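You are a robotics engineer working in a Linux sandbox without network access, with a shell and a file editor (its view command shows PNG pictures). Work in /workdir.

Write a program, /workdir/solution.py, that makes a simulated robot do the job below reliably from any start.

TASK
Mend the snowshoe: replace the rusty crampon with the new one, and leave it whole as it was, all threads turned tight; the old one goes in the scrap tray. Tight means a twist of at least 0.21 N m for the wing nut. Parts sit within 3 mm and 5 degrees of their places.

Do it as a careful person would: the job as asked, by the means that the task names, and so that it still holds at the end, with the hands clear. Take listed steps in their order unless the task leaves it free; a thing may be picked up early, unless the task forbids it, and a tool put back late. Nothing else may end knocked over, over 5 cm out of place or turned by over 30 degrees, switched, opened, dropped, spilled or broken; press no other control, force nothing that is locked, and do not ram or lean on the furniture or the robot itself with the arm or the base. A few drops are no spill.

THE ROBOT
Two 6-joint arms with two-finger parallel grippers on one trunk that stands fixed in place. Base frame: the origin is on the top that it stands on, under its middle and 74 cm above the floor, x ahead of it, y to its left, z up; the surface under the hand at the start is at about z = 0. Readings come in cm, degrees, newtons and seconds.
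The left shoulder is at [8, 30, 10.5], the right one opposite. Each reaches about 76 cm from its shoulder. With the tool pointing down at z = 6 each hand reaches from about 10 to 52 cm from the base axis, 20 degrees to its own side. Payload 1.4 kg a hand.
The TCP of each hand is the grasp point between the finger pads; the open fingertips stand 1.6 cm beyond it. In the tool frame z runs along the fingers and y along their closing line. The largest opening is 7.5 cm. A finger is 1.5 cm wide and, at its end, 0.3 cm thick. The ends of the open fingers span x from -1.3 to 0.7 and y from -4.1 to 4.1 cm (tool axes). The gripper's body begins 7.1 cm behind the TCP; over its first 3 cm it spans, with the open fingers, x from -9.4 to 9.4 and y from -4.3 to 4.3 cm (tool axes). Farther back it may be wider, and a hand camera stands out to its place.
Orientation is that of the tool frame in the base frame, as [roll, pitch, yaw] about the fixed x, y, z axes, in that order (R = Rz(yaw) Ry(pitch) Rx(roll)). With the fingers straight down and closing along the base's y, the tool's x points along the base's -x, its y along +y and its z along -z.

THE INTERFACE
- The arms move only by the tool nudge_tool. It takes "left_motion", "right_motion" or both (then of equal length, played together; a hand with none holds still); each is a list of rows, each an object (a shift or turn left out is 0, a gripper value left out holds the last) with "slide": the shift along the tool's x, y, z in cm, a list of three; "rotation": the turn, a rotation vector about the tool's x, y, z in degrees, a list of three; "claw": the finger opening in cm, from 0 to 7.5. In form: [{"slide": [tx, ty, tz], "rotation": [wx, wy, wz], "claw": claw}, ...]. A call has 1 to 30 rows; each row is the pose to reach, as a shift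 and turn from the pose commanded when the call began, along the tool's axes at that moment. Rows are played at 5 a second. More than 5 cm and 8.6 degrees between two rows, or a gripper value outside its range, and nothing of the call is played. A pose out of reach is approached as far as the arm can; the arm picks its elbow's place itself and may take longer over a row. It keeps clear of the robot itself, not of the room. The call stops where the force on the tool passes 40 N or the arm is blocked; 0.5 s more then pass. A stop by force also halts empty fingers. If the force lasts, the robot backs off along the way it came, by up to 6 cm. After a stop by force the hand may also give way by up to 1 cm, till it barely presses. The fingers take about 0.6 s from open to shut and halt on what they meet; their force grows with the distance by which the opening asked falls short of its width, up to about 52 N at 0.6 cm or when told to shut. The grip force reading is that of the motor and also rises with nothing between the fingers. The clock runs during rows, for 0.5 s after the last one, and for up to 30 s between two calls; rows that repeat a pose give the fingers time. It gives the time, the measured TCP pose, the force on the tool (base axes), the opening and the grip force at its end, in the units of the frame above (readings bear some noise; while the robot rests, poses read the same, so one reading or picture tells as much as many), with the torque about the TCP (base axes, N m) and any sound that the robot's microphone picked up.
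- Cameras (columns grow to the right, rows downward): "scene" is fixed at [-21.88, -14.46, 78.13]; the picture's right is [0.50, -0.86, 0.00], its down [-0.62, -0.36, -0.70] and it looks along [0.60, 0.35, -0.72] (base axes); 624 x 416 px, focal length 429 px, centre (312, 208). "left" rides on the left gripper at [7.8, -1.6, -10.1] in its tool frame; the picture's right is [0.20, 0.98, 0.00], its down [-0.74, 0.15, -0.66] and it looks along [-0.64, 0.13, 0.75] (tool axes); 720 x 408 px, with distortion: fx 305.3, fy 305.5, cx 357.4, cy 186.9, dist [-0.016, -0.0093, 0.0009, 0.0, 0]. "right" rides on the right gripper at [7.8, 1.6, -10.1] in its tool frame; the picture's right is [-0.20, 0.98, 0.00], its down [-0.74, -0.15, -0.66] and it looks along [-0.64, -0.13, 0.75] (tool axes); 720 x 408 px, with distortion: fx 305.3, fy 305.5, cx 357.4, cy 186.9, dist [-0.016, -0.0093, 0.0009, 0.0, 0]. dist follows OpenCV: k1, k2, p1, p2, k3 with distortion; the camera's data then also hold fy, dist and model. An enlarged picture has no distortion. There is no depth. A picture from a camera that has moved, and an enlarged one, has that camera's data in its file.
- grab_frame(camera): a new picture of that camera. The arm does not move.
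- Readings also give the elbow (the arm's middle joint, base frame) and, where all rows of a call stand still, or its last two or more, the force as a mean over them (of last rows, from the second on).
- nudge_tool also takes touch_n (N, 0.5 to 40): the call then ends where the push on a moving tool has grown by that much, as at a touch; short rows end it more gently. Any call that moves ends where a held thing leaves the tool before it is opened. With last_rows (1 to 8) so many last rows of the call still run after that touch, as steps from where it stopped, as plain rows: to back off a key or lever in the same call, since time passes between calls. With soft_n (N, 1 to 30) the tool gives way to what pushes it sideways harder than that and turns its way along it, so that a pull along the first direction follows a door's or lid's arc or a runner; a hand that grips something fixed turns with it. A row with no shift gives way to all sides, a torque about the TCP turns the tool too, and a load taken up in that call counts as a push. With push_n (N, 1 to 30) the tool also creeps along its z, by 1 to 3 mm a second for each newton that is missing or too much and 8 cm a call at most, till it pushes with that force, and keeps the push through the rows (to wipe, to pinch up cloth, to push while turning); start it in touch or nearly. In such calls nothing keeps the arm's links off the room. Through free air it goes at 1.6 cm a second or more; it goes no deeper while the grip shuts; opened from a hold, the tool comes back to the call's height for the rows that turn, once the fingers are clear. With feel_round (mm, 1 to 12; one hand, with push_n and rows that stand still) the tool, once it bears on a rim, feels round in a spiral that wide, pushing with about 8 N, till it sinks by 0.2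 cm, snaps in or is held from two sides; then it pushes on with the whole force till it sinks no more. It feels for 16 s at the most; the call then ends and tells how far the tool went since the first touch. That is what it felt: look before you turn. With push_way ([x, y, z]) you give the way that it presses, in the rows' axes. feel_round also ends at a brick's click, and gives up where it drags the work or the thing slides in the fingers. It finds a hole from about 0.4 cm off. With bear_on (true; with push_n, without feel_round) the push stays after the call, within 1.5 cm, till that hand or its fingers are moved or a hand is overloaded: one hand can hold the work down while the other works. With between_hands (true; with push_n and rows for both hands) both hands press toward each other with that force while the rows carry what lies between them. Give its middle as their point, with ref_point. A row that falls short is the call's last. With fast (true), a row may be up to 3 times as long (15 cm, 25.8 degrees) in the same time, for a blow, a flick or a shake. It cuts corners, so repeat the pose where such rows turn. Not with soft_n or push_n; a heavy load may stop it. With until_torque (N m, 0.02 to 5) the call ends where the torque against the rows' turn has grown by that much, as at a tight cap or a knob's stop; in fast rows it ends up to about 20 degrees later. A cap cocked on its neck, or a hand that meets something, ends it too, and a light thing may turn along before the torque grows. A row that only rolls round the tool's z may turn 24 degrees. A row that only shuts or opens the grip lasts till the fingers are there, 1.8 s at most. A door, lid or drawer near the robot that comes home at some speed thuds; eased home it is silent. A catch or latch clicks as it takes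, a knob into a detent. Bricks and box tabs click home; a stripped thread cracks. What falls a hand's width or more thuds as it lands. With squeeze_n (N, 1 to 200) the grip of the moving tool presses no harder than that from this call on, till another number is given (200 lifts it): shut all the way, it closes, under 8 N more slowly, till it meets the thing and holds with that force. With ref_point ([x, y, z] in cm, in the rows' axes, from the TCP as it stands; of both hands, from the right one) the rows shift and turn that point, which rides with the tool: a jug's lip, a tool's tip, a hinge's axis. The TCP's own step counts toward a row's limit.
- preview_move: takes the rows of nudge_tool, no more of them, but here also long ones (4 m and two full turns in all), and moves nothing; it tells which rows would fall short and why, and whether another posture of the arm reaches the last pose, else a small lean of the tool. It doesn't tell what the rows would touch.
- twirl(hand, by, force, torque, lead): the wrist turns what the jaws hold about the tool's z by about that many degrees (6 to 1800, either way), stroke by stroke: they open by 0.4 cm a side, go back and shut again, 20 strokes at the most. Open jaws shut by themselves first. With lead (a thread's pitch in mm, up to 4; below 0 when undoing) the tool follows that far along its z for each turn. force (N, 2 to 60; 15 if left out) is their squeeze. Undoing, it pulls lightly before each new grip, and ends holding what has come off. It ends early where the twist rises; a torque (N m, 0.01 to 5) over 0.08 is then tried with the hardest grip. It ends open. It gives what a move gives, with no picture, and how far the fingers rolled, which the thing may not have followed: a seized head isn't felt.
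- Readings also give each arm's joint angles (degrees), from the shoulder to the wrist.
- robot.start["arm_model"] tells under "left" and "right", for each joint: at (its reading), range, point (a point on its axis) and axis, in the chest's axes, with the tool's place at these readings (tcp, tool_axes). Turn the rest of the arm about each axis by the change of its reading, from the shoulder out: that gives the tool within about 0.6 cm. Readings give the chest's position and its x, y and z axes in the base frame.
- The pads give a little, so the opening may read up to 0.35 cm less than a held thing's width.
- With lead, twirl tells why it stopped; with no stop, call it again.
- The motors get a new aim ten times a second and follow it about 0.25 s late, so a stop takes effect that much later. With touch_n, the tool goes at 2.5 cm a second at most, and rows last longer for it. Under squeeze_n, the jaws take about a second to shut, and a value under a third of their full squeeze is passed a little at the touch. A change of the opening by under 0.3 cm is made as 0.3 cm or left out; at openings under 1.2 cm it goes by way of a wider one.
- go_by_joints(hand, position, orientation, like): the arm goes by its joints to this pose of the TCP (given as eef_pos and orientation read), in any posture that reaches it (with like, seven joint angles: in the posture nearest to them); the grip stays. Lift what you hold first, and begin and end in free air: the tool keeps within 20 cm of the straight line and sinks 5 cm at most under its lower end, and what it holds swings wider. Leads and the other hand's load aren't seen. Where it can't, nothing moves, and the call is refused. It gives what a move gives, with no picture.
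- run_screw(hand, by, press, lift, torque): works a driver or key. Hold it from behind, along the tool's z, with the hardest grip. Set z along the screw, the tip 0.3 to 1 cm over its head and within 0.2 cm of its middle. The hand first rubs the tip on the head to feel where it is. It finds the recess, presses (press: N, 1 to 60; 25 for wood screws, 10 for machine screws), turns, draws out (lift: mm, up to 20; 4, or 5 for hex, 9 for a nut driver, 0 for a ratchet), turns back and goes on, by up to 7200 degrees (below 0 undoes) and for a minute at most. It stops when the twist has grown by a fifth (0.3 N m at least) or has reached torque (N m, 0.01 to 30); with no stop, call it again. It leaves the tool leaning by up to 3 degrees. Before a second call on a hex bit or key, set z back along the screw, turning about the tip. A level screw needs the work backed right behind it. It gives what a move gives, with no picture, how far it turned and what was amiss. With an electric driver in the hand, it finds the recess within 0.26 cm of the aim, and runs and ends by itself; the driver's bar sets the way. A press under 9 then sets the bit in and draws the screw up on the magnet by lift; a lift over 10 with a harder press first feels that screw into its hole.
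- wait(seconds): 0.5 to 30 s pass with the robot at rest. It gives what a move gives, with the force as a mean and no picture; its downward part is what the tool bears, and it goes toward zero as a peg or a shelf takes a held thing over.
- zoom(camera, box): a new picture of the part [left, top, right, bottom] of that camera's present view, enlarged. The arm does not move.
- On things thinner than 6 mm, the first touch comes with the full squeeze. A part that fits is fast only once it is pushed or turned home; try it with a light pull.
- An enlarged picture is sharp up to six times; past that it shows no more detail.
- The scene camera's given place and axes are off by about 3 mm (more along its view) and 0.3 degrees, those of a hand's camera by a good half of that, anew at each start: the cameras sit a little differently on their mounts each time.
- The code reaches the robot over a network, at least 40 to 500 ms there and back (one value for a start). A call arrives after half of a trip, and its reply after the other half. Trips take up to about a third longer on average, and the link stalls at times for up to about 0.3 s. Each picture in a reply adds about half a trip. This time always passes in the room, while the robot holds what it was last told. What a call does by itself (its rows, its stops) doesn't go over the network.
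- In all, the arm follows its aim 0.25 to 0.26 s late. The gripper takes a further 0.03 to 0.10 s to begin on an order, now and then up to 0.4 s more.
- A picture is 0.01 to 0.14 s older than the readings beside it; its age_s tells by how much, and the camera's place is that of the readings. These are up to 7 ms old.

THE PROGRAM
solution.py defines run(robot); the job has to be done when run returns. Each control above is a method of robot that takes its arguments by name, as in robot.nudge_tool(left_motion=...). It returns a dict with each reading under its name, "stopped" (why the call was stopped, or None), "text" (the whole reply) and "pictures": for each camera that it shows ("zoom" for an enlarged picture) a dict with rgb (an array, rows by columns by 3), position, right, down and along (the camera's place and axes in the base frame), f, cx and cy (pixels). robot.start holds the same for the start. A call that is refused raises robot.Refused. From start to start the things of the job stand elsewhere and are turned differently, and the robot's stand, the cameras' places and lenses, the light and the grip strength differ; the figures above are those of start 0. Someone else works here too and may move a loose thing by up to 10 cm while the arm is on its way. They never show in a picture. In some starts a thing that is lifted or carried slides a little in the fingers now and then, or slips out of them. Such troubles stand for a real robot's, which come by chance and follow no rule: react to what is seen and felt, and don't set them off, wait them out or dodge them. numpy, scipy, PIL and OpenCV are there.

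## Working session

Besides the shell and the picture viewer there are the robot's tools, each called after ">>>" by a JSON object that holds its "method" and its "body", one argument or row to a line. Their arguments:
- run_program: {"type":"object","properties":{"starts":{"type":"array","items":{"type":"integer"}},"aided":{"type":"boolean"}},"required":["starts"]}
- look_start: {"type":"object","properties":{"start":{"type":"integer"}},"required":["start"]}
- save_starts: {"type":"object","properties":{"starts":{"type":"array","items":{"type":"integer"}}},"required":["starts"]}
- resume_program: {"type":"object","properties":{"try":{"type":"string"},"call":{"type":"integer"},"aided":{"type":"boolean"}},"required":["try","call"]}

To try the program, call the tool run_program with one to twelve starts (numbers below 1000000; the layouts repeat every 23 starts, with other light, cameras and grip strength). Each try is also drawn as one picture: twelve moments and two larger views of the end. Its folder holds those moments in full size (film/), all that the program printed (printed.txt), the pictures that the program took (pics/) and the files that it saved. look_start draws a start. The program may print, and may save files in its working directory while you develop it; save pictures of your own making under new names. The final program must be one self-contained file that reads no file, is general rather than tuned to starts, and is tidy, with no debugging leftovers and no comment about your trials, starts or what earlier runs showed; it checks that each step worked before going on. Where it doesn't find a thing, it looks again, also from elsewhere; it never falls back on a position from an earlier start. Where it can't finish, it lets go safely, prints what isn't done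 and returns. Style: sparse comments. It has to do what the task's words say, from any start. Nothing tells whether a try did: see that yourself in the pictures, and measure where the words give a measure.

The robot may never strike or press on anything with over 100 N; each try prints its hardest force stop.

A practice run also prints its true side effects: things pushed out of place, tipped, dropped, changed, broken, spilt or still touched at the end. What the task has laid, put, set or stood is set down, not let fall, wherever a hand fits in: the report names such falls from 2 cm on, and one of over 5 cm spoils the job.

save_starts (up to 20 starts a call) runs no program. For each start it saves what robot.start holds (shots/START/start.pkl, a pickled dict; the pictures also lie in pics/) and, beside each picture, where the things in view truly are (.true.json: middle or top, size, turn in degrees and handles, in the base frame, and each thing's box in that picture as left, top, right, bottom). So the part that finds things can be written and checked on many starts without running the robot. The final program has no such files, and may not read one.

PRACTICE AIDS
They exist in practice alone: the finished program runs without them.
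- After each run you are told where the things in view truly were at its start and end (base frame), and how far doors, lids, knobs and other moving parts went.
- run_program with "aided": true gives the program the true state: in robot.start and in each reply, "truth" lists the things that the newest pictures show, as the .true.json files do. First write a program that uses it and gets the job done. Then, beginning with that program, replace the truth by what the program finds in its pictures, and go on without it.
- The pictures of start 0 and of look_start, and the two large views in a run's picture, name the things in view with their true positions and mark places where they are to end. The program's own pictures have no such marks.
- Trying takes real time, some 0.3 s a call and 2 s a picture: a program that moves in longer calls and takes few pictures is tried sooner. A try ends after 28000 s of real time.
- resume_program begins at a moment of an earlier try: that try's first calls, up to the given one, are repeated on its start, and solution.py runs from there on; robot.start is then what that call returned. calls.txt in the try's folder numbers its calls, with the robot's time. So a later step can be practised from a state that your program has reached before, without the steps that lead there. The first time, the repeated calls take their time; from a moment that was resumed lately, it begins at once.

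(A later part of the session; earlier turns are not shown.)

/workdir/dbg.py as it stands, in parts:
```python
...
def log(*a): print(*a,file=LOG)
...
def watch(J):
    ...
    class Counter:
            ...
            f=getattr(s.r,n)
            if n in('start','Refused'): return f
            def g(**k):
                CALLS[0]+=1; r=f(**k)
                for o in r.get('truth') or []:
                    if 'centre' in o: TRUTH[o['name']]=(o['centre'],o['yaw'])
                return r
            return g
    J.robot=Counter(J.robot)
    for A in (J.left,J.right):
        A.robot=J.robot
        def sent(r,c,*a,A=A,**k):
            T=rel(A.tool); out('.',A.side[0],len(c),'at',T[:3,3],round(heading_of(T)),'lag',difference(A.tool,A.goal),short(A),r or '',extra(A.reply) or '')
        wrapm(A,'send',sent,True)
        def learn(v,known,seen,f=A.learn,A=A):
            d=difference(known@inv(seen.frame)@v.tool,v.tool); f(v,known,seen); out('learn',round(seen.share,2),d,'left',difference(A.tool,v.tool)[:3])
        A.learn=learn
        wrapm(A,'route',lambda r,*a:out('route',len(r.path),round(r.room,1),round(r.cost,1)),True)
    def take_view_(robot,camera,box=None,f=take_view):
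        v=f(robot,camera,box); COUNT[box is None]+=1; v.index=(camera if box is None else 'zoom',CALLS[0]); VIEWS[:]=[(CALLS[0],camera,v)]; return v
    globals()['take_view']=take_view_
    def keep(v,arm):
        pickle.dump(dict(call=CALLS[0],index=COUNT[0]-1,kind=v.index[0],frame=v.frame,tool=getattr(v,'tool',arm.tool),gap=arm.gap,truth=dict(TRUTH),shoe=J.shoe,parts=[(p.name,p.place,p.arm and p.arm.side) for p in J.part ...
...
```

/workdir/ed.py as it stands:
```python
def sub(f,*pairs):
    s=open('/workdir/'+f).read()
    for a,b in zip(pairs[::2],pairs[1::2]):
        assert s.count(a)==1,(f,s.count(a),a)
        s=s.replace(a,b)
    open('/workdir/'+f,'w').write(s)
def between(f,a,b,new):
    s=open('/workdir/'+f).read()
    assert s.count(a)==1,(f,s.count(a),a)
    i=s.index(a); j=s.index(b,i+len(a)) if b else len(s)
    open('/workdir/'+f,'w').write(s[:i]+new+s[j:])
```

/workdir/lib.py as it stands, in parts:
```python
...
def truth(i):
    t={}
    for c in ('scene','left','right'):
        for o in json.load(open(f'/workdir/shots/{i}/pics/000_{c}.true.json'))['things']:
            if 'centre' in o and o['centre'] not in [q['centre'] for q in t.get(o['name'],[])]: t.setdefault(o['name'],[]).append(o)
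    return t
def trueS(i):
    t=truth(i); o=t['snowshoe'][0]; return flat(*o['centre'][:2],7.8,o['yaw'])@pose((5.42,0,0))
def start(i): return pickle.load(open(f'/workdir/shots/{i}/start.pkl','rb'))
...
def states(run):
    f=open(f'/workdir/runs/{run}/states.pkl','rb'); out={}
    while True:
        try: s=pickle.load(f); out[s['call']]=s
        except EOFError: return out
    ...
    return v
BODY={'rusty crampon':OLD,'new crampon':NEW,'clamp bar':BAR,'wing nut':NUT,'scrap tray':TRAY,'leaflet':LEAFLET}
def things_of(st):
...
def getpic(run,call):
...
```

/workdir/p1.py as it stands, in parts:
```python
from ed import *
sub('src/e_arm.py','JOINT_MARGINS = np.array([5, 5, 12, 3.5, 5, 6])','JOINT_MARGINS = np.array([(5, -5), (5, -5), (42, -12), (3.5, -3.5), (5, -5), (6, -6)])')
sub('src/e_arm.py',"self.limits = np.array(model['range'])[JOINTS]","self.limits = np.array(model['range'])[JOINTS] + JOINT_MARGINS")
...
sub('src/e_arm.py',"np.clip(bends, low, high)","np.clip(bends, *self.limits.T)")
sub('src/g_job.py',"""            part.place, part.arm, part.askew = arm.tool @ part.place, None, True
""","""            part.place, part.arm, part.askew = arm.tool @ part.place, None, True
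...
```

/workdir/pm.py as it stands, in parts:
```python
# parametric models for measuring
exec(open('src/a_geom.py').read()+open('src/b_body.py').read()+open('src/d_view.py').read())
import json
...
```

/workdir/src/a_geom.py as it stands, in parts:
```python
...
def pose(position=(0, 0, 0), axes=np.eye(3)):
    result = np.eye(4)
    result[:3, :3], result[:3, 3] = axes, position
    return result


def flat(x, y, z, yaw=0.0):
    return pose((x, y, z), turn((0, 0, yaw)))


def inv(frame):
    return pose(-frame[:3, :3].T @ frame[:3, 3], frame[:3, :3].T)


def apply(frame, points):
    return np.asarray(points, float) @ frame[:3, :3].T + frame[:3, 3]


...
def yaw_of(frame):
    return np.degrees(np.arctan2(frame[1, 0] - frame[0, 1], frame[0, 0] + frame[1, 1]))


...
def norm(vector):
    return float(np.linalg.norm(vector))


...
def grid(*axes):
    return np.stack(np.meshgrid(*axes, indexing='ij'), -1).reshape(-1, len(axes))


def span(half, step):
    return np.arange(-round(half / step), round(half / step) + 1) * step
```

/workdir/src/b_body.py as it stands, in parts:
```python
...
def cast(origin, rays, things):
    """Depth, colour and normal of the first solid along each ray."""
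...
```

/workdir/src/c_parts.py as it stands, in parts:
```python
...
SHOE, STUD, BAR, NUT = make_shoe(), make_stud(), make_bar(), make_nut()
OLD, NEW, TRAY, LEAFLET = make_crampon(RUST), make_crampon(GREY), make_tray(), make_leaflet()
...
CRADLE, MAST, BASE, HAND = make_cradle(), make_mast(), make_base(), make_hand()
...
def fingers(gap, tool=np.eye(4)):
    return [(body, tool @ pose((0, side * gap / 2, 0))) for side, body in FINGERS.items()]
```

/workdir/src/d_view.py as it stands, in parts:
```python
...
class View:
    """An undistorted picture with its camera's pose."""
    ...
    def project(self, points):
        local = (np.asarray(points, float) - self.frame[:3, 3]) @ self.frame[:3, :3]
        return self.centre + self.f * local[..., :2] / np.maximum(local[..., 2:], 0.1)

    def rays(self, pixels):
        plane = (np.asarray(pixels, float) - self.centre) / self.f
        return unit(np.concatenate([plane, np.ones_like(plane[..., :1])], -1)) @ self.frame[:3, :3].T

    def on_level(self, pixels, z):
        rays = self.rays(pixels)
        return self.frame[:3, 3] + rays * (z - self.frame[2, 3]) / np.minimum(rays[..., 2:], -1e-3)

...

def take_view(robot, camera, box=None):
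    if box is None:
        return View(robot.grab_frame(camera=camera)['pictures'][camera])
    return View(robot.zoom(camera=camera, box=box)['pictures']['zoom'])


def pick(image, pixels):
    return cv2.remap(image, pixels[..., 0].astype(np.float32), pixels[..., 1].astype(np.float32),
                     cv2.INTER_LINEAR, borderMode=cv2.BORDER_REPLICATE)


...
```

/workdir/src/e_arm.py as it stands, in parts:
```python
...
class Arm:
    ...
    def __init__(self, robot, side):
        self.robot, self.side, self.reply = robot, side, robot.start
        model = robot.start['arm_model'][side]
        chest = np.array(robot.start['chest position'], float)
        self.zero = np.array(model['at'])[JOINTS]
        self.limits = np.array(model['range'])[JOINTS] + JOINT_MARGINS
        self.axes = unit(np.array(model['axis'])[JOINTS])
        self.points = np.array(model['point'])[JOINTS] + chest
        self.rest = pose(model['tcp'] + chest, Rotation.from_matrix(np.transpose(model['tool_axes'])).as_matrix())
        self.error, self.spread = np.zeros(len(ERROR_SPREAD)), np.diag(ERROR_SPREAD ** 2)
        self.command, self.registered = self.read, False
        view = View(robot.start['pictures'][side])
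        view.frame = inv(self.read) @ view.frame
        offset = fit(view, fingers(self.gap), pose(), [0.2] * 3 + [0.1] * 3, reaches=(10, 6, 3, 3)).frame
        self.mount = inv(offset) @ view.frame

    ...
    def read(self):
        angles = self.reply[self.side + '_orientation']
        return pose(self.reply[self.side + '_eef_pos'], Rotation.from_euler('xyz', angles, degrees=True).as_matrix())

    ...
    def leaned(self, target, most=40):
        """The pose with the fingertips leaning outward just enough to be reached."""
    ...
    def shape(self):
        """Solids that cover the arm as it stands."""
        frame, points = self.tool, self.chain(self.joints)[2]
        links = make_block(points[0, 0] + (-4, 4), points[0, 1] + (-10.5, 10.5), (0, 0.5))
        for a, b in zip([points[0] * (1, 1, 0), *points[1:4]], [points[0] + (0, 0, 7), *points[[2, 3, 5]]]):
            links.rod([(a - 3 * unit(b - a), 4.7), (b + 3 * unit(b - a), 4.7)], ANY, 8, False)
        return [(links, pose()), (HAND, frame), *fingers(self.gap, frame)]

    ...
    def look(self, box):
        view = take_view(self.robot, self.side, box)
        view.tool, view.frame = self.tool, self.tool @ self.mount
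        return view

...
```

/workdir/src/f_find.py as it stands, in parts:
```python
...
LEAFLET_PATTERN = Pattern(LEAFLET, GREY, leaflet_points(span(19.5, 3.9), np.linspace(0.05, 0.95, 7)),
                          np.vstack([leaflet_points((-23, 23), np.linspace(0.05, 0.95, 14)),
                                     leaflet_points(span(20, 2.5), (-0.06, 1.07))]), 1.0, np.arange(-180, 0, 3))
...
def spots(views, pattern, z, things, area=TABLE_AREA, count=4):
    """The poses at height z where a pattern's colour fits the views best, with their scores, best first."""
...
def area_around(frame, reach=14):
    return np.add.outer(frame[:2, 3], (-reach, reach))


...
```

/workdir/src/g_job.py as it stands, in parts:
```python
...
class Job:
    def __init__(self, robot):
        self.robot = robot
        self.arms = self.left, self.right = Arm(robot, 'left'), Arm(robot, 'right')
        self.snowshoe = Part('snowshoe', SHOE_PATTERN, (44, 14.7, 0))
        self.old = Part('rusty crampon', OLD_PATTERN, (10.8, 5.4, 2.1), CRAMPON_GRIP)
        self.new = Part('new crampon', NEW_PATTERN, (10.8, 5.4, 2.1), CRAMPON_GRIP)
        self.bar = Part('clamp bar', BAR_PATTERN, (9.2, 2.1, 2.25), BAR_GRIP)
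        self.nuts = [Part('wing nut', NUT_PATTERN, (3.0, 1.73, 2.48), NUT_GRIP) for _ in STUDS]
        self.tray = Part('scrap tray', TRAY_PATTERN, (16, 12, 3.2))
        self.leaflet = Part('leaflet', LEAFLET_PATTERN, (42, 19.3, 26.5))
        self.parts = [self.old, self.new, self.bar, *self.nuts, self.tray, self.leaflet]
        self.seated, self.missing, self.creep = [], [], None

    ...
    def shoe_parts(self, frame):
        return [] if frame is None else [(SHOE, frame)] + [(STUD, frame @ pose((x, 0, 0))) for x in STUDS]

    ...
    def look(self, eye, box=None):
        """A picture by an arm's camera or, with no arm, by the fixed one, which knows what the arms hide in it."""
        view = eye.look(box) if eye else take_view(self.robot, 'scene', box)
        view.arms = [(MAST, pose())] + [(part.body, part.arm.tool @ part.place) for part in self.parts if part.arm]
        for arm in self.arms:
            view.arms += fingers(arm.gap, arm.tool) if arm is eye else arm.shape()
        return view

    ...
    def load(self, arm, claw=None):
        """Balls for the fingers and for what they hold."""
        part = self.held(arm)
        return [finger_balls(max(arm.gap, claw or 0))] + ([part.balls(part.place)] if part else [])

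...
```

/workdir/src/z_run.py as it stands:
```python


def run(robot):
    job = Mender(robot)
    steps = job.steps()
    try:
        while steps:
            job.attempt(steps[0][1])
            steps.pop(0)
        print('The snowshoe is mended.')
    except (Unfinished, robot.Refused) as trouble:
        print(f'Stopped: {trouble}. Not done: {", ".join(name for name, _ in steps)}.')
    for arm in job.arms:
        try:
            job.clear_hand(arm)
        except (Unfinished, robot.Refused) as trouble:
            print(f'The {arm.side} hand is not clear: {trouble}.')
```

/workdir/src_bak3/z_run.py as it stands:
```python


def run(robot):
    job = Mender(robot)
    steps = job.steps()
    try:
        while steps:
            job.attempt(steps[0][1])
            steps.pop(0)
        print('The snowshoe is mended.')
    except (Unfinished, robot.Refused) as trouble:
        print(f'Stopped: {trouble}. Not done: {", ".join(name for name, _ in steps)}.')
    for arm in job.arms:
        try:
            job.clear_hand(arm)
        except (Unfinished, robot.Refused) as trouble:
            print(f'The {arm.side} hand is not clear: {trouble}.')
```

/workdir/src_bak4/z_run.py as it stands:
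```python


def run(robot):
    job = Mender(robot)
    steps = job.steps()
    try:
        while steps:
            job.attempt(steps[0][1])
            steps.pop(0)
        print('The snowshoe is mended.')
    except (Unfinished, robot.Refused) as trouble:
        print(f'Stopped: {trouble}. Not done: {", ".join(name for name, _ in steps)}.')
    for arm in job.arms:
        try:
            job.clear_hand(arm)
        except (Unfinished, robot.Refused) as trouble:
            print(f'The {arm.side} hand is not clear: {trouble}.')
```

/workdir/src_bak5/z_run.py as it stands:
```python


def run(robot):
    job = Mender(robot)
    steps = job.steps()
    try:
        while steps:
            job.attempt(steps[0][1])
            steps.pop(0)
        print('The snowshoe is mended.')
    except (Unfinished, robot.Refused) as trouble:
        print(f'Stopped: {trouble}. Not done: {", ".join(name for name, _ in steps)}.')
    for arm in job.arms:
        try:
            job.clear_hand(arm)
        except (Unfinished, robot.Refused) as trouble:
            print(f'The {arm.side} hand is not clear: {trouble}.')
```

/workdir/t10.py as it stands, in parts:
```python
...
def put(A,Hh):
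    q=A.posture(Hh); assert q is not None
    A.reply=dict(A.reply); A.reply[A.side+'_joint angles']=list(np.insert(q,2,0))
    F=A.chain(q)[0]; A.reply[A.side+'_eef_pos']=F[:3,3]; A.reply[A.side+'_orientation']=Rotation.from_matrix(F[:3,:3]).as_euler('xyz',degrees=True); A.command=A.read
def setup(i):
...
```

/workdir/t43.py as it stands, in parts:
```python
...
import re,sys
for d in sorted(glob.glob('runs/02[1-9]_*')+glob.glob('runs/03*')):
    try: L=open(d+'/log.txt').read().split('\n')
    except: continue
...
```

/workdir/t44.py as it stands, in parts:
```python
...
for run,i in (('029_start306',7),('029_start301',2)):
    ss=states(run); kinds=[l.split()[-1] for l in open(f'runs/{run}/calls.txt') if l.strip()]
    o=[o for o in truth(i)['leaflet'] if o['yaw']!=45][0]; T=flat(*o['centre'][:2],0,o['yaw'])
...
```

View /workdir/v/a.png

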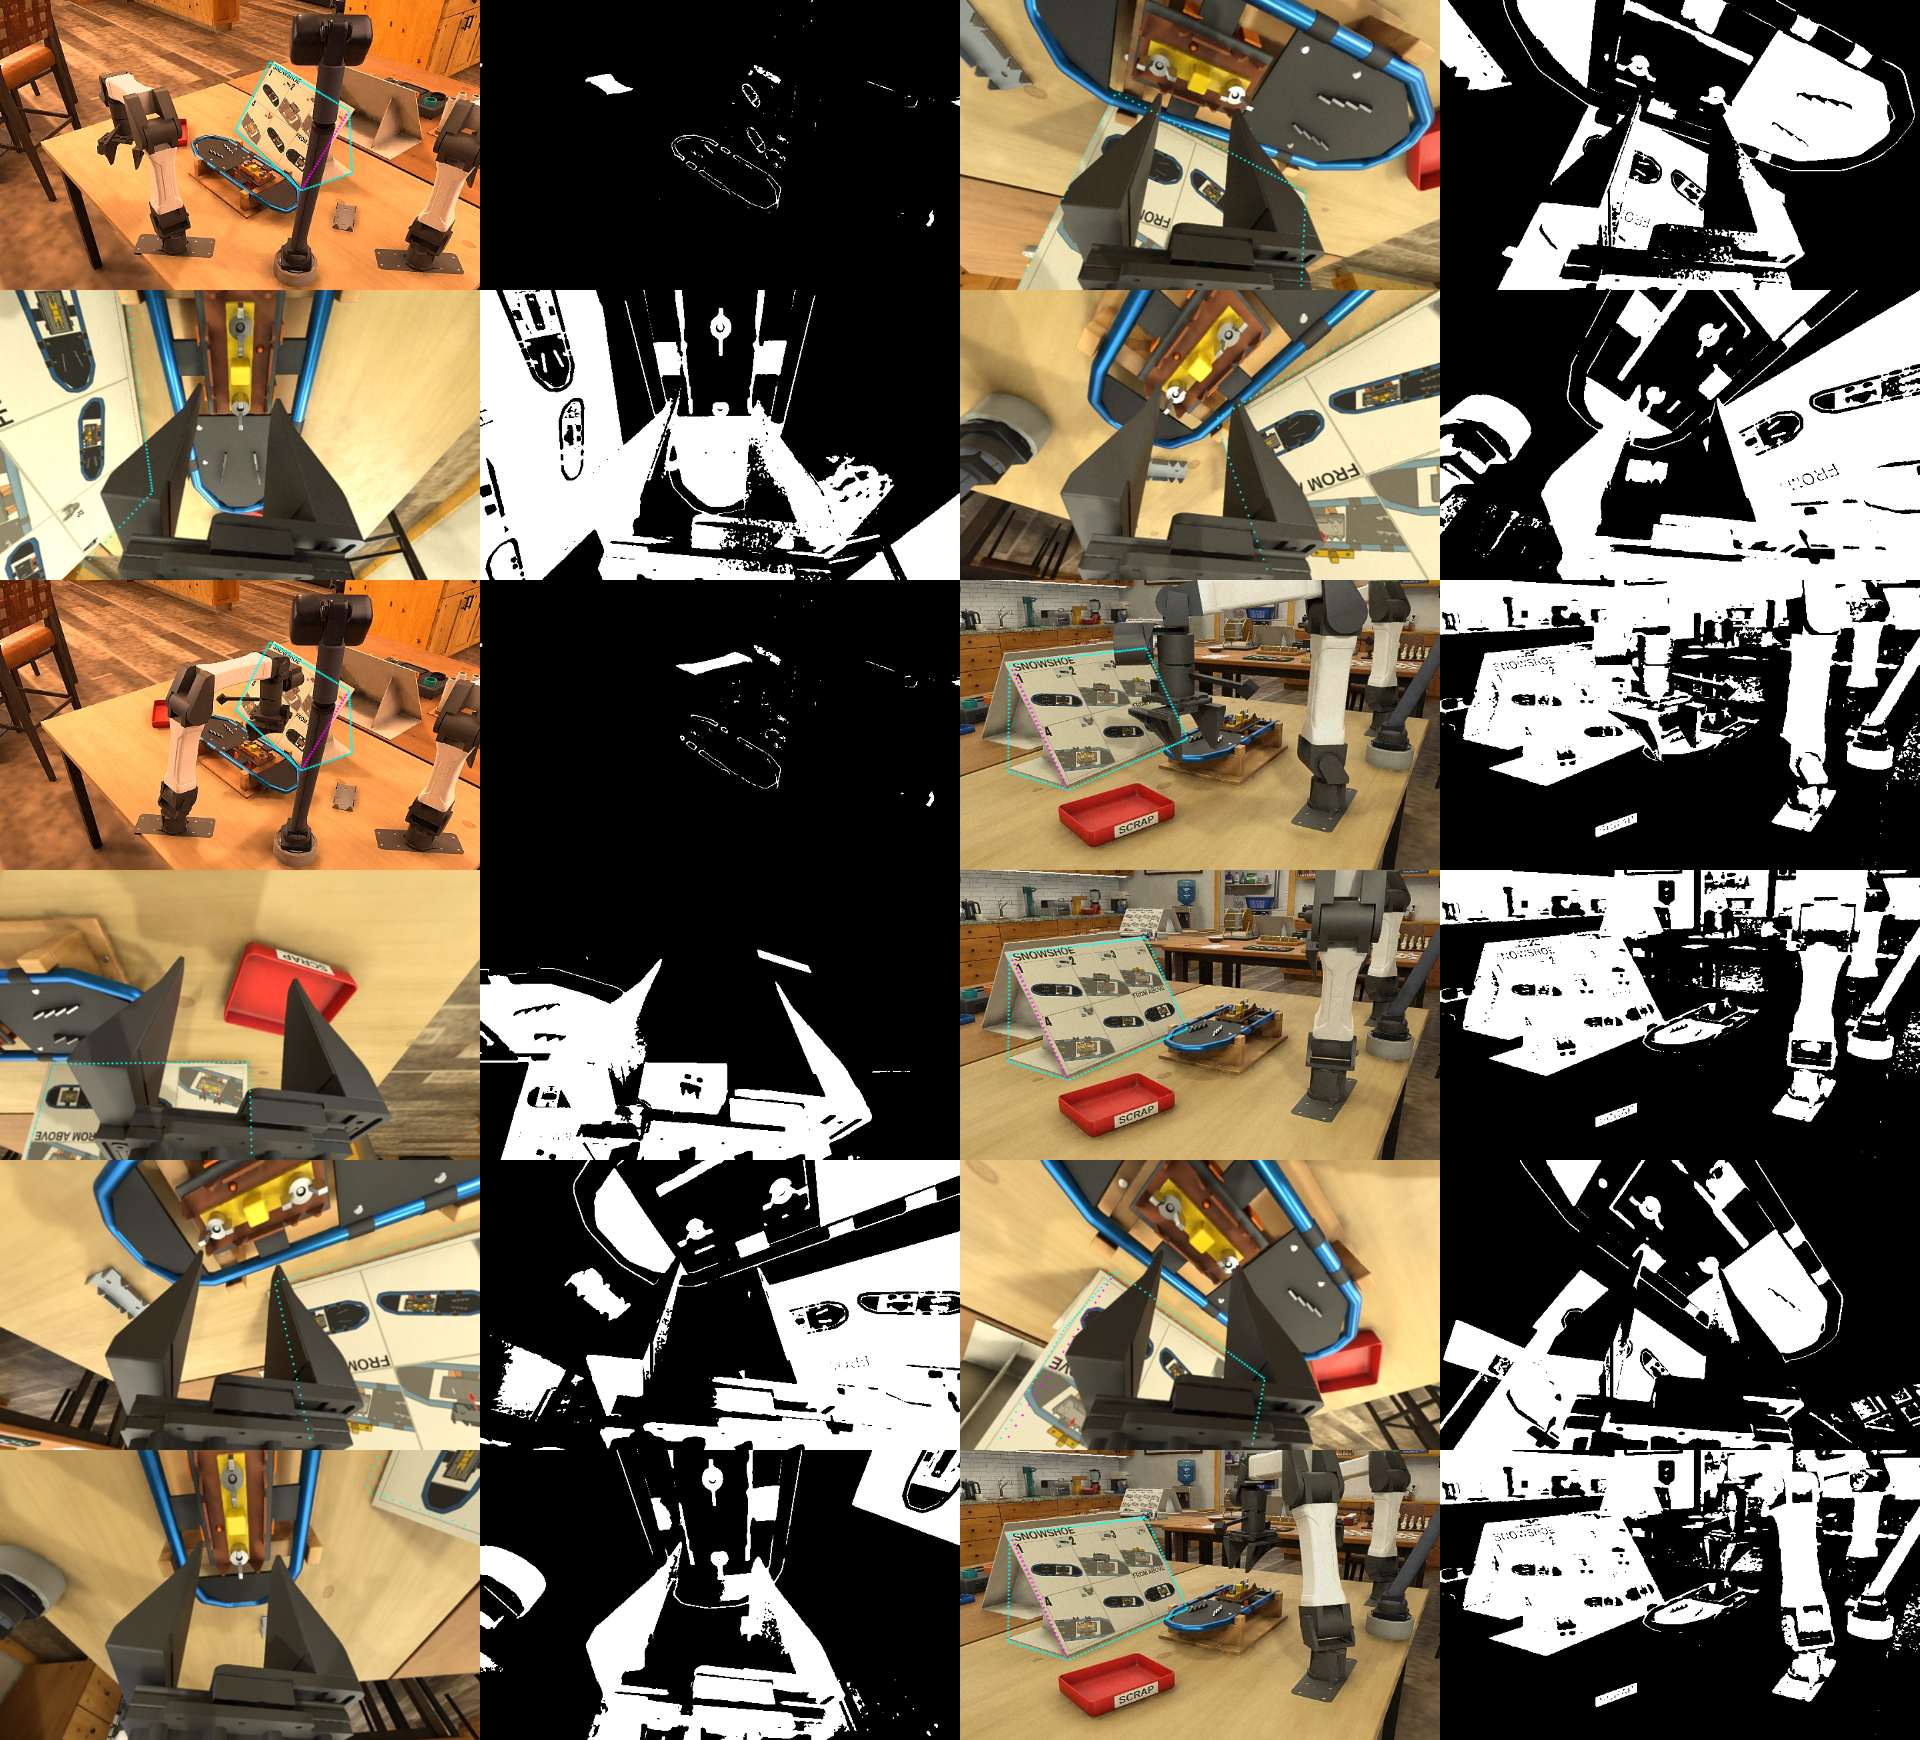

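```bash
cd /workdir && cat > t45.py <<'EOF'
from lib import *
out=[]
for d in sorted(glob.glob('runs/02[1-9]_*')+glob.glob('runs/03*')):
    run=d[5:]; i=int(d.split('start')[1])%23
    try: ss=states(run)
    except: continue
    t=truth(i); S=trueS(i)
    def P(n): o=[o for o in t[n] if o['yaw']!=45][0]; return flat(*o['centre'][:2],0,o['yaw'])
    Lf,Tr,Nw=P('leaflet'),P('scrap tray'),P('crampon')
    row={}
    for cam in ('scene','left','right'):
        j=json.load(open(f'{d}/pics/000_{cam}.json')); j['rgb']=np.array(Image.open(f'{d}/pics/000_{cam}.png').convert('RGB'))
        if 'f' not in j: j['f']=j['fx']
        v=View(j); px=grid(np.arange(4,v.size[0],6),np.arange(4,v.size[1],6)).astype(float)
        p=v.on_level(px,0); lk=pick(v.look,px[None])[0]
        on=(p[:,0]>0)&(p[:,0]<65)&(p[:,1]>-45)&(p[:,1]<65)
        # wood: the commonest warm look
        w=lk[on]; w=w[(w[:,2]>-0.25)]
        H,a,b=np.histogram2d(w[:,0],w[:,1],bins=[np.arange(-0.2,1,0.01),np.arange(0,1.4,0.01)]); H=cv2.GaussianBlur(H,(0,0),3); k=np.unravel_index(H.argmax(),H.shape); wood=np.array([a[k[0]],b[k[1]]])
        wb=np.median(w[np.linalg.norm(w[:,:2]-wood,axis=1)<0.06,2])
        dep,col,nm=cast(v.frame[:3,3],v.rays(px),[(LEAFLET,Lf),(NEW,Nw),(TRAY,Tr),(SHOE,S)])
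        r=[*wood,wb]
        if cam=='scene':
            isl=cast(v.frame[:3,3],v.rays(px),[(LEAFLET,Lf)])[0]<999; l=lk[isl]; l=l[l[:,2]>np.percentile(l[:,2],50)] if len(l)>10 else np.full((1,3),np.nan)
            r+=[*np.median(l,0)]
            q=v.project(apply(Nw,grid(span(2,1),span(1,1),[0.3]))); r+=[*np.median(pick(v.look,q[None])[0],0)]
        row[cam]=np.array(r)
    out.append((run,row))
out.sort(key=lambda r:r[1]['scene'][0])
for run,r in out[::3]+out[-4:]:
    s=r['scene']; print(run[4:].ljust(9),'wood',s[:3],'leaf',s[3:6],'d',s[3:5]-s[:2],'new',s[6:9],'d',s[6:8]-s[:2],'| L',r['left'],'R',r['right'])
for c in ('scene','left','right'):
    a=np.array([r[c][:3] for _,r in out]); print(c,np.median(a,0),a.std(0),a.min(0),a.max(0))
EOF
python3 t45.py
```

```text
start258  wood [0.09 0.4  0.19] leaf [-0.02  0.16  0.27] d [-0.11 -0.24] new [-0.04  0.08  0.36] d [-0.13 -0.32] | L [ 0.07  0.2  -0.15] R [0.16 0.43 0.14]
start308  wood [0.12 0.4  0.15] leaf [0.01 0.19 0.23] d [-0.11 -0.21] new [-0.05  0.01 -0.19] d [-0.17 -0.39] | L [0.18 0.42 0.22] R [0.06 0.19 0.04]
start303  wood [0.13 0.4  0.18] leaf [0.01 0.2  0.24] d [-0.12 -0.2 ] new [-0.06  0.08  0.19] d [-0.19 -0.32] | L [0.04 0.17 0.21] R [0.17 0.38 0.11]
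start1    wood [0.14 0.39 0.15] leaf [0.03 0.17 0.19] d [-0.11 -0.22] new [-0.03  0.08  0.22] d [-0.17 -0.31] | L [-0.03  0.11 -0.17] R [0.23 0.44 0.14]
start256  wood [0.15 0.42 0.15] leaf [0.03 0.17 0.22] d [-0.12 -0.25] new [-0.01  0.1   0.13] d [-0.16 -0.32] | L [ 0.04  0.14 -0.2 ] R [0.17 0.41 0.19]
start16   wood [0.15 0.44 0.26] leaf [0.04 0.19 0.34] d [-0.11 -0.25] new [-0.    0.08  0.41] d [-0.15 -0.36] | L [ 0.05  0.15 -0.04] R [0.19 0.44 0.23]
start242  wood [0.16 0.43 0.14] leaf [0.03 0.15 0.3 ] d [-0.13 -0.28] new [-0.01  0.11  0.19] d [-0.17 -0.32] | L [0.26 0.49 0.23] R [0.22 0.46 0.08]
start301  wood [0.16 0.41 0.17] leaf [0.06 0.2  0.25] d [-0.1  -0.21] new [ 0.21  0.26 -0.57] d [ 0.05 -0.15] | L [0.16 0.41 0.24] R [0.18 0.42 0.23]
start255  wood [0.17 0.43 0.13] leaf [0.06 0.21 0.22] d [-0.11 -0.22] new [0.01 0.11 0.01] d [-0.16 -0.32] | L [0.18 0.42 0.2 ] R [0.18 0.44 0.09]
start276  wood [0.17 0.43 0.22] leaf [0.06 0.2  0.27] d [-0.11 -0.23] new [0.02 0.12 0.2 ] d [-0.15 -0.31] | L [0.13 0.41 0.21] R [0.2  0.44 0.1 ]
start243  wood [0.18 0.42 0.18] leaf [0.06 0.17 0.2 ] d [-0.12 -0.25] new [0.   0.01 0.03] d [-0.18 -0.41] | L [0.15 0.37 0.21] R [0.09 0.21 0.08]
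start275  wood [0.18 0.43 0.16] leaf [0.06 0.19 0.21] d [-0.12 -0.24] new [0.   0.1  0.11] d [-0.18 -0.33] | L [0.12 0.39 0.21] R [0.12 0.38 0.15]
start307  wood [0.18 0.49 0.24] leaf [0.05 0.23 0.36] d [-0.13 -0.26] new [-0.13 -0.04 -0.21] d [-0.31 -0.53] | L [0.17 0.44 0.21] R [0.2  0.45 0.1 ]
start257  wood [0.19 0.41 0.17] leaf [0.08 0.19 0.19] d [-0.11 -0.22] new [0.02 0.08 0.08] d [-0.17 -0.33] | L [ 0.1   0.15 -0.12] R [0.15 0.4  0.17]
start12   wood [0.19 0.44 0.21] leaf [0.07 0.19 0.31] d [-0.12 -0.25] new [0.03 0.09 0.11] d [-0.16 -0.35] | L [0.07 0.37 0.22] R [0.16 0.4  0.19]
start245  wood [0.2  0.43 0.2 ] leaf [0.08 0.22 0.3 ] d [-0.12 -0.21] new [0.03 0.09 0.16] d [-0.17 -0.34] | L [0.13 0.38 0.23] R [0.18 0.42 0.17]
start5    wood [0.21 0.44 0.14] leaf [0.09 0.2  0.25] d [-0.12 -0.24] new [0.04 0.1  0.14] d [-0.17 -0.34] | L [ 0.05  0.15 -0.1 ] R [0.2  0.43 0.15]
start266  wood [0.23 0.43 0.19] leaf [0.12 0.19 0.26] d [-0.11 -0.24] new [0.07 0.12 0.2 ] d [-0.16 -0.31] | L [0.14 0.39 0.26] R [0.07 0.21 0.07]
start306  wood [0.44 0.58 0.17] leaf [0.2  0.34 0.28] d [-0.24 -0.24] new [0.28 0.25 0.13] d [-0.16 -0.33] | L [0.14 0.4  0.3 ] R [0.13 0.4  0.19]
start266  wood [0.23 0.43 0.19] leaf [0.12 0.19 0.26] d [-0.11 -0.24] new [0.07 0.12 0.2 ] d [-0.16 -0.31] | L [0.14 0.39 0.26] R [0.07 0.21 0.07]
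start302  wood [0.23 0.46 0.09] leaf [0.1  0.21 0.21] d [-0.13 -0.25] new [0.06 0.11 0.13] d [-0.17 -0.35] | L [ 0.03  0.15 -0.16] R [0.16 0.43 0.21]
start272  wood [0.25 0.45 0.17] leaf [0.14 0.23 0.24] d [-0.11 -0.22] new [ 0.18  0.21 -0.19] d [-0.07 -0.24] | L [0.13 0.39 0.17] R [0.06 0.19 0.23]
start306  wood [0.44 0.58 0.17] leaf [0.2  0.34 0.28] d [-0.24 -0.24] new [0.28 0.25 0.13] d [-0.16 -0.33] | L [0.14 0.4  0.3 ] R [0.13 0.4  0.19]
scene [0.17 0.43 0.16] [0.05 0.03 0.04] [0.09 0.35 0.07] [0.44 0.58 0.26]
left [0.14 0.39 0.21] [0.06 0.11 0.15] [-0.03  0.09 -0.2 ] [0.26 0.49 0.3 ]
right [0.16 0.4  0.12] [0.06 0.11 0.06] [ 0.01  0.11 -0.  ] [0.25 0.46 0.23]
```

>>> {"method": "save_starts", "body": {
  "starts": [1000,1001,1002,1003,1004,1005,1006,1007,1008,1009,1010,1011,1012,1013,1014,1015,1016,1017,1018,1019]
}}

```text
shots/1000: start.pkl, pics/000_scene.true.json, pics/000_right.true.json, pics/000_left.true.json
shots/1001: start.pkl, pics/000_scene.true.json, pics/000_right.true.json, pics/000_left.true.json
shots/1002: start.pkl, pics/000_scene.true.json, pics/000_right.true.json, pics/000_left.true.json
shots/1003: start.pkl, pics/000_scene.true.json, pics/000_right.true.json, pics/000_left.true.json
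shots/1004: start.pkl, pics/000_scene.true.json, pics/000_right.true.json, pics/000_left.true.json
shots/1005: start.pkl, pics/000_scene.true.json, pics/000_right.true.json, pics/000_left.true.json
shots/1006: start.pkl, pics/000_scene.true.json, pics/000_right.true.json, pics/000_left.true.json
shots/1007: start.pkl, pics/000_scene.true.json, pics/000_right.true.json, pics/000_left.true.json
shots/1008: start.pkl, pics/000_scene.true.json, pics/000_right.true.json, pics/000_left.true.json
shots/1009: start.pkl, pics/000_scene.true.json, pics/000_right.true.json, pics/000_left.true.json
shots/1010: start.pkl, pics/000_scene.true.json, pics/000_right.true.json, pics/000_left.true.json
shots/1011: start.pkl, pics/000_scene.true.json, pics/000_right.true.json, pics/000_left.true.json
shots/1012: start.pkl, pics/000_scene.true.json, pics/000_right.true.json, pics/000_left.true.json
shots/1013: start.pkl, pics/000_scene.true.json, pics/000_right.true.json, pics/000_left.true.json
shots/1014: start.pkl, pics/000_scene.true.json, pics/000_right.true.json, pics/000_left.true.json
shots/1015: start.pkl, pics/000_scene.true.json, pics/000_right.true.json, pics/000_left.true.json
shots/1016: start.pkl, pics/000_scene.true.json, pics/000_right.true.json, pics/000_left.true.json
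shots/1017: start.pkl, pics/000_scene.true.json, pics/000_right.true.json, pics/000_left.true.json
shots/1018: start.pkl, pics/000_scene.true.json, pics/000_right.true.json, pics/000_left.true.json
shots/1019: start.pkl, pics/000_scene.true.json, pics/000_right.true.json, pics/000_left.true.json
```

>>> {"method": "save_starts", "body": {
  "starts": [1020,1021,1022,1023,1024,1025,1026,1027,1028,1029,1030,1031,1032,1033,1034,1035,1036,1037,1038,1039]
}}

```text
shots/1020: start.pkl, pics/000_scene.true.json, pics/000_right.true.json, pics/000_left.true.json
shots/1021: start.pkl, pics/000_scene.true.json, pics/000_right.true.json, pics/000_left.true.json
shots/1022: start.pkl, pics/000_scene.true.json, pics/000_right.true.json, pics/000_left.true.json
shots/1023: start.pkl, pics/000_scene.true.json, pics/000_right.true.json, pics/000_left.true.json
shots/1024: start.pkl, pics/000_scene.true.json, pics/000_right.true.json, pics/000_left.true.json
shots/1025: start.pkl, pics/000_scene.true.json, pics/000_right.true.json, pics/000_left.true.json
shots/1026: start.pkl, pics/000_scene.true.json, pics/000_right.true.json, pics/000_left.true.json
shots/1027: start.pkl, pics/000_scene.true.json, pics/000_right.true.json, pics/000_left.true.json
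shots/1028: start.pkl, pics/000_scene.true.json, pics/000_right.true.json, pics/000_left.true.json
shots/1029: start.pkl, pics/000_scene.true.json, pics/000_right.true.json, pics/000_left.true.json
shots/1030: start.pkl, pics/000_scene.true.json, pics/000_right.true.json, pics/000_left.true.json
shots/1031: start.pkl, pics/000_scene.true.json, pics/000_right.true.json, pics/000_left.true.json
shots/1032: start.pkl, pics/000_scene.true.json, pics/000_right.true.json, pics/000_left.true.json
shots/1033: start.pkl, pics/000_scene.true.json, pics/000_right.true.json, pics/000_left.true.json
shots/1034: start.pkl, pics/000_scene.true.json, pics/000_right.true.json, pics/000_left.true.json
shots/1035: start.pkl, pics/000_scene.true.json, pics/000_right.true.json, pics/000_left.true.json
shots/1036: start.pkl, pics/000_scene.true.json, pics/000_right.true.json, pics/000_left.true.json
shots/1037: start.pkl, pics/000_scene.true.json, pics/000_right.true.json, pics/000_left.true.json
shots/1038: start.pkl, pics/000_scene.true.json, pics/000_right.true.json, pics/000_left.true.json
shots/1039: start.pkl, pics/000_scene.true.json, pics/000_right.true.json, pics/000_left.true.json
```

>>> {"method": "save_starts", "body": {
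  "starts": [1040,1041,1042,1043,1044,1045,1046,1047,1048,1049,1050,1051,1052,1053,1054,1055,1056,1057,1058,1059]
}}

```text
shots/1040: start.pkl, pics/000_scene.true.json, pics/000_right.true.json, pics/000_left.true.json
shots/1041: start.pkl, pics/000_scene.true.json, pics/000_right.true.json, pics/000_left.true.json
shots/1042: start.pkl, pics/000_scene.true.json, pics/000_right.true.json, pics/000_left.true.json
shots/1043: start.pkl, pics/000_scene.true.json, pics/000_right.true.json, pics/000_left.true.json
shots/1044: start.pkl, pics/000_scene.true.json, pics/000_right.true.json, pics/000_left.true.json
shots/1045: start.pkl, pics/000_scene.true.json, pics/000_right.true.json, pics/000_left.true.json
shots/1046: start.pkl, pics/000_scene.true.json, pics/000_right.true.json, pics/000_left.true.json
shots/1047: start.pkl, pics/000_scene.true.json, pics/000_right.true.json, pics/000_left.true.json
shots/1048: start.pkl, pics/000_scene.true.json, pics/000_right.true.json, pics/000_left.true.json
shots/1049: start.pkl, pics/000_scene.true.json, pics/000_right.true.json, pics/000_left.true.json
shots/1050: start.pkl, pics/000_scene.true.json, pics/000_right.true.json, pics/000_left.true.json
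shots/1051: start.pkl, pics/000_scene.true.json, pics/000_right.true.json, pics/000_left.true.json
shots/1052: start.pkl, pics/000_scene.true.json, pics/000_right.true.json, pics/000_left.true.json
shots/1053: start.pkl, pics/000_scene.true.json, pics/000_right.true.json, pics/000_left.true.json
shots/1054: start.pkl, pics/000_scene.true.json, pics/000_right.true.json, pics/000_left.true.json
shots/1055: start.pkl, pics/000_scene.true.json, pics/000_right.true.json, pics/000_left.true.json
shots/1056: start.pkl, pics/000_scene.true.json, pics/000_right.true.json, pics/000_left.true.json
shots/1057: start.pkl, pics/000_scene.true.json, pics/000_right.true.json, pics/000_left.true.json
shots/1058: start.pkl, pics/000_scene.true.json, pics/000_right.true.json, pics/000_left.true.json
shots/1059: start.pkl, pics/000_scene.true.json, pics/000_right.true.json, pics/000_left.true.json
```

>>> {"method": "save_starts", "body": {
  "starts": [1060,1061,1062,1063,1064,1065,1066,1067,1068,1069,1070,1071,1072,1073,1074,1075,1076,1077,1078,306]
}}

```text
shots/1060: start.pkl, pics/000_scene.true.json, pics/000_right.true.json, pics/000_left.true.json
shots/1061: start.pkl, pics/000_scene.true.json, pics/000_right.true.json, pics/000_left.true.json
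shots/1062: start.pkl, pics/000_scene.true.json, pics/000_right.true.json, pics/000_left.true.json
shots/1063: start.pkl, pics/000_scene.true.json, pics/000_right.true.json, pics/000_left.true.json
shots/1064: start.pkl, pics/000_scene.true.json, pics/000_right.true.json, pics/000_left.true.json
shots/1065: start.pkl, pics/000_scene.true.json, pics/000_right.true.json, pics/000_left.true.json
shots/1066: start.pkl, pics/000_scene.true.json, pics/000_right.true.json, pics/000_left.true.json
shots/1067: start.pkl, pics/000_scene.true.json, pics/000_right.true.json, pics/000_left.true.json
shots/1068: start.pkl, pics/000_scene.true.json, pics/000_right.true.json, pics/000_left.true.json
shots/1069: start.pkl, pics/000_scene.true.json, pics/000_right.true.json, pics/000_left.true.json
shots/1070: start.pkl, pics/000_scene.true.json, pics/000_right.true.json, pics/000_left.true.json
shots/1071: start.pkl, pics/000_scene.true.json, pics/000_right.true.json, pics/000_left.true.json
shots/1072: start.pkl, pics/000_scene.true.json, pics/000_right.true.json, pics/000_left.true.json
shots/1073: start.pkl, pics/000_scene.true.json, pics/000_right.true.json, pics/000_left.true.json
shots/1074: start.pkl, pics/000_scene.true.json, pics/000_right.true.json, pics/000_left.true.json
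shots/1075: start.pkl, pics/000_scene.true.json, pics/000_right.true.json, pics/000_left.true.json
shots/1076: start.pkl, pics/000_scene.true.json, pics/000_right.true.json, pics/000_left.true.json
shots/1077: start.pkl, pics/000_scene.true.json, pics/000_right.true.json, pics/000_left.true.json
shots/1078: start.pkl, pics/000_scene.true.json, pics/000_right.true.json, pics/000_left.true.json
shots/306: start.pkl, pics/000_scene.true.json, pics/000_right.true.json, pics/000_left.true.json
```

```bash
cd /workdir && cat > t46.py <<'EOF'
from lib import *
import os
ids=sorted(int(d) for d in os.listdir('shots') if d.isdigit())
def wood(v,arm):
    px=grid(np.arange(4,v.size[0],6),np.arange(4,v.size[1],6)).astype(float)
    p=v.on_level(px,0); lk=pick(v.look,px[None])[0]
    on=(p[:,0]>0)&(p[:,0]<65)&(p[:,1]>-45)&(p[:,1]<65)
    w=lk[on]; w=w[(w[:,2]>-0.15)&(w[:,0]+w[:,1]>0.38)]
    H,a,b=np.histogram2d(w[:,0],w[:,1],bins=[np.arange(-0.2,1,0.01),np.arange(0,1.4,0.01)]); H=cv2.GaussianBlur(H,(0,0),3); k=np.unravel_index(H.argmax(),H.shape); m=np.array([a[k[0]],b[k[1]]])
    near=np.linalg.norm(w[:,:2]-m,axis=1)<0.06
    return np.r_[m,np.median(w[near,2]),near.sum()/len(px)]
D={c:[] for c in ('scene','left','right')}
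for i in ids:
    s=start(i)
    for c in D: D[c].append(wood(View(s['pictures'][c]),c))
for c in D:
    a=np.array(D[c]); print(c,len(a),np.median(a,0),a.std(0),a.min(0),a.max(0))
    o=np.argsort(-np.linalg.norm(a[:,:2]-np.median(a,0)[:2],axis=1))[:7]
    for k in o: print('   ',ids[k],a[k])
EOF
python3 t46.py
```

```text
scene 103 [0.17 0.43 0.16 0.16] [0.04 0.03 0.04 0.06] [0.11 0.35 0.03 0.04] [0.44 0.58 0.3  0.37]
    306 [0.44 0.58 0.17 0.09]
    1051 [0.26 0.47 0.16 0.2 ]
    8 [0.12 0.36 0.15 0.21]
    1040 [0.25 0.46 0.12 0.2 ]
    1052 [0.11 0.37 0.16 0.13]
    1003 [0.15 0.35 0.23 0.21]
    1026 [0.24 0.47 0.16 0.19]
left 103 [0.16 0.4  0.22 0.17] [0.06 0.04 0.04 0.04] [0.07 0.2  0.09 0.05] [0.66 0.49 0.31 0.27]
    1039 [0.66 0.2  0.17 0.05]
    1043 [0.22 0.49 0.23 0.13]
    12 [0.07 0.37 0.22 0.17]
    0 [0.07 0.37 0.21 0.17]
    1033 [0.21 0.48 0.26 0.11]
    6 [0.21 0.48 0.09 0.24]
    1002 [0.12 0.32 0.25 0.18]
right 103 [0.17 0.41 0.14 0.21] [0.03 0.03 0.04 0.12] [0.08 0.27 0.04 0.07] [0.23 0.5  0.33 0.43]
    9 [0.14 0.27 0.07 0.12]
    1052 [0.11 0.33 0.1  0.14]
    1074 [0.08 0.38 0.33 0.28]
    4 [0.2  0.5  0.19 0.41]
    11 [0.22 0.48 0.13 0.41]
    20 [0.09 0.4  0.07 0.17]
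    3 [0.21 0.48 0.1  0.34]
```

```bash
cd /workdir && python3 - <<'EOF'
from ed import *
sub('src/d_view.py','''def take_view(robot, camera, box=None):
    if box is None:
        return View(robot.grab_frame(camera=camera)['pictures'][camera])
    return View(robot.zoom(camera=camera, box=box)['pictures']['zoom'])
''','''def colour_cast(view):
    """How far the table's commonest look in a view lies outside the usual range of its wood."""
    pixels = grid(*[np.arange(4, size, 6) for size in view.size])
    on_table = np.all(np.abs(view.on_level(pixels, 0)[:, :2] - (32, 10)) < (32, 55), axis=1)
    red_green, green_blue, brightness = pick(view.look, pixels[on_table][None])[0].T
    wooden = (brightness > -0.15) & (green_blue > np.maximum(red_green, 0.3))
    counts = np.histogram2d(red_green[wooden], green_blue[wooden], 100, [(0, 1), (0, 1)])[0]
    excess = np.divide(np.unravel_index(cv2.GaussianBlur(counts, (0, 0), 3).argmax(), counts.shape), 100) - (0.17, 0.42)
    return np.r_[excess - np.clip(excess, -0.04, 0.04), 0].astype(np.float32) * (wooden.sum() > 100)


class Camera:
    def __init__(self, robot, name):
        self.robot, self.name = robot, name
        self.cast = colour_cast(View(robot.start['pictures'][name]))

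    def view(self, box=None):
        if box is None:
            view = View(self.robot.grab_frame(camera=self.name)['pictures'][self.name])
        else:
            view = View(self.robot.zoom(camera=self.name, box=box)['pictures']['zoom'])
        view.look -= self.cast
        return view
''')
sub('src/e_arm.py',"view = take_view(self.robot, self.side, box)","view = self.camera.view(box)")
sub('src/e_arm.py',"self.robot, self.side, self.reply = robot, side, robot.start\n","self.robot, self.side, self.reply, self.camera = robot, side, robot.start, Camera(robot, side)\n")
sub('src/g_job.py',"take_view(self.robot, 'scene', box)","self.camera.view(box)")
sub('src/g_job.py',"        self.robot = robot\n","        self.camera = Camera(robot, 'scene')\n")
sub('dbg.py',"    J.robot=Counter(J.robot)\n","    J.robot=J.camera.robot=Counter(J.camera.robot)\n")
sub('dbg.py',"        A.robot=J.robot\n","        A.robot=A.camera.robot=J.robot\n")
sub('dbg.py',"""    def take_view_(robot,camera,box=None,f=take_view):
        v=f(robot,camera,box); COUNT[box is None]+=1; v.index=(camera if box is None else 'zoom',CALLS[0]); VIEWS[:]=[(CALLS[0],camera,v)]; return v
    globals()['take_view']=take_view_
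""","""    def take_view_(s,box=None,f=Camera.view):
        camera=s.name; v=f(s,box); COUNT[box is None]+=1; v.index=(camera if box is None else 'zoom',CALLS[0]); VIEWS[:]=[(CALLS[0],camera,v)]; return v
    Camera.view=take_view_
    out('casts',J.camera.cast,J.left.camera.cast,J.right.camera.cast)
""")
EOF
cat > t47.py <<'EOF'
from t10 import *
import os
if 0:
  for i in sorted(int(d) for d in os.listdir('shots') if d.isdigit()):
    s=start(i); c=np.array([colour_cast(View(s['pictures'][c]))[:2] for c in ('scene','left','right')])
    if np.abs(c).max()>0.045: print(i,c.ravel())
data=[]
for d in sorted(glob.glob('runs/02[1-9]_*')+glob.glob('runs/03*')):
    run=d[5:]; i=int(d.split('start')[1])%23
    try: L=open(d+'/log.txt').read().split('\n'); ss=states(run)
    except: continue
    k=[l for l in L if 'spots' in l and l.count('([')==1]
    if not k: continue
    last=int(k[0].split()[0]); kinds=[l.split()[-1] for l in open(f'runs/{run}/calls.txt') if l.strip()]
    cs=[c for c in ss if c<=last and kinds[c-1]=='grab_frame']; cs=cs[:1]+cs[-4:]
    J=setup(i); true=J.leaflet.place; J.leaflet.place=None; S=ss[last]['shoe']; views=[]
    casts={}
    for cam in ('scene','left'):
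        j=json.load(open(f'{d}/pics/000_{cam}.json')); j['rgb']=np.array(Image.open(f'{d}/pics/000_{cam}.png').convert('RGB'))
        if 'f' not in j: j['f']=j['fx']
        casts[cam]=colour_cast(View(j))
    for c in cs:
        v=getpic(run,c); scene=ss[c]['kind']=='scene'; v.look-=casts['scene' if scene else 'left']
        try: put(J.left,J.left.leaned(ss[c]['tool']))
        except AssertionError: pass
        v.arms=[(MAST,pose())]+J.right.shape()+(J.left.shape() if scene else fingers(ss[c]['gap'],ss[c]['tool'])); v.scene=scene; views.append(v)
    things=J.shoe_parts(S)
    out=[]
    for name,yaws,vs in (('all',LEAFLET_PATTERN.yaws,views),('near',yaw_of(S)+span(30,3),views),('hand',yaw_of(S)+span(30,3),[v for v in views if not v.scene])):
        F,s=spots(vs,LEAFLET_PATTERN._replace(yaws=yaws),0,things,area_around(S,40),1)[0]; e=inv(true)@F
        out+=[name,round(s,2),e[:2,3].round(1),round(yaw_of(e)),'<<<' if abs(e[1,3])>2.5 or abs(yaw_of(e))>7 or abs(e[0,3])>5 else '']
    if any(o=='<<<' for o in out if isinstance(o,str)): print(run,*out,'rel',(inv(S)@true)[:2,3].round(0),round(yaw_of(inv(S)@true)))
EOF
sed -i 's/^if 0:/if 1:/' t47.py; time python3 t47.py
```

```text
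0 [ 0.    0.   -0.06 -0.01  0.    0.  ]
12 [ 0.    0.   -0.06 -0.01  0.    0.  ]
306 [ 0.23  0.12  0.    0.   -0.    0.  ]
1002 [ 0.   -0.01 -0.   -0.05  0.   -0.01]
1051 [0.05 0.01 0.   0.   0.02 0.  ]
1052 [-0.02 -0.01 -0.01 -0.04 -0.02 -0.05]
1074 [ 0.    0.    0.    0.   -0.05  0.  ]Traceback (most recent call last):
  File "/workdir/t47.py", line 16, in <module>
    J=setup(i); true=J.leaflet.place; J.leaflet.place=None; S=ss[last]['shoe']; views=[]
                                                              ~~^^^^^^
KeyError: 15

real	0m4.999s
user	0m4.327s
sys	0m1.218s
```

```bash
cd /workdir && sed -i 's/^if 1:/if 0:/; s/    if not k: continue/    if not k or int(k[0].split()[0]) not in ss: continue/' t47.py; time python3 t47.py
```

```text
027_start8 all 0.74 [ 2.1 -1.2] 1  near 0.76 [ 1.3 -0.5] 1  hand 0.33 [ 7.  -1.8] -2 <<< rel [-15.  30.] -1
029_start301 all 0.58 [-10.7  -2.3] -76 <<< near 0.56 [-5.8  0.9] -16 <<< hand 0.3 [1.3 0.1] 5  rel [-18.  27.] -2
029_start310 all 0.62 [-0.2 -0.6] -2  near 0.62 [-0.2 -0.6] -2  hand 0.26 [ 1.1 -7.7] 25 <<< rel [-18.  23.] 5
real	0m23.701s
user	0m27.864s
sys	0m1.723s
```

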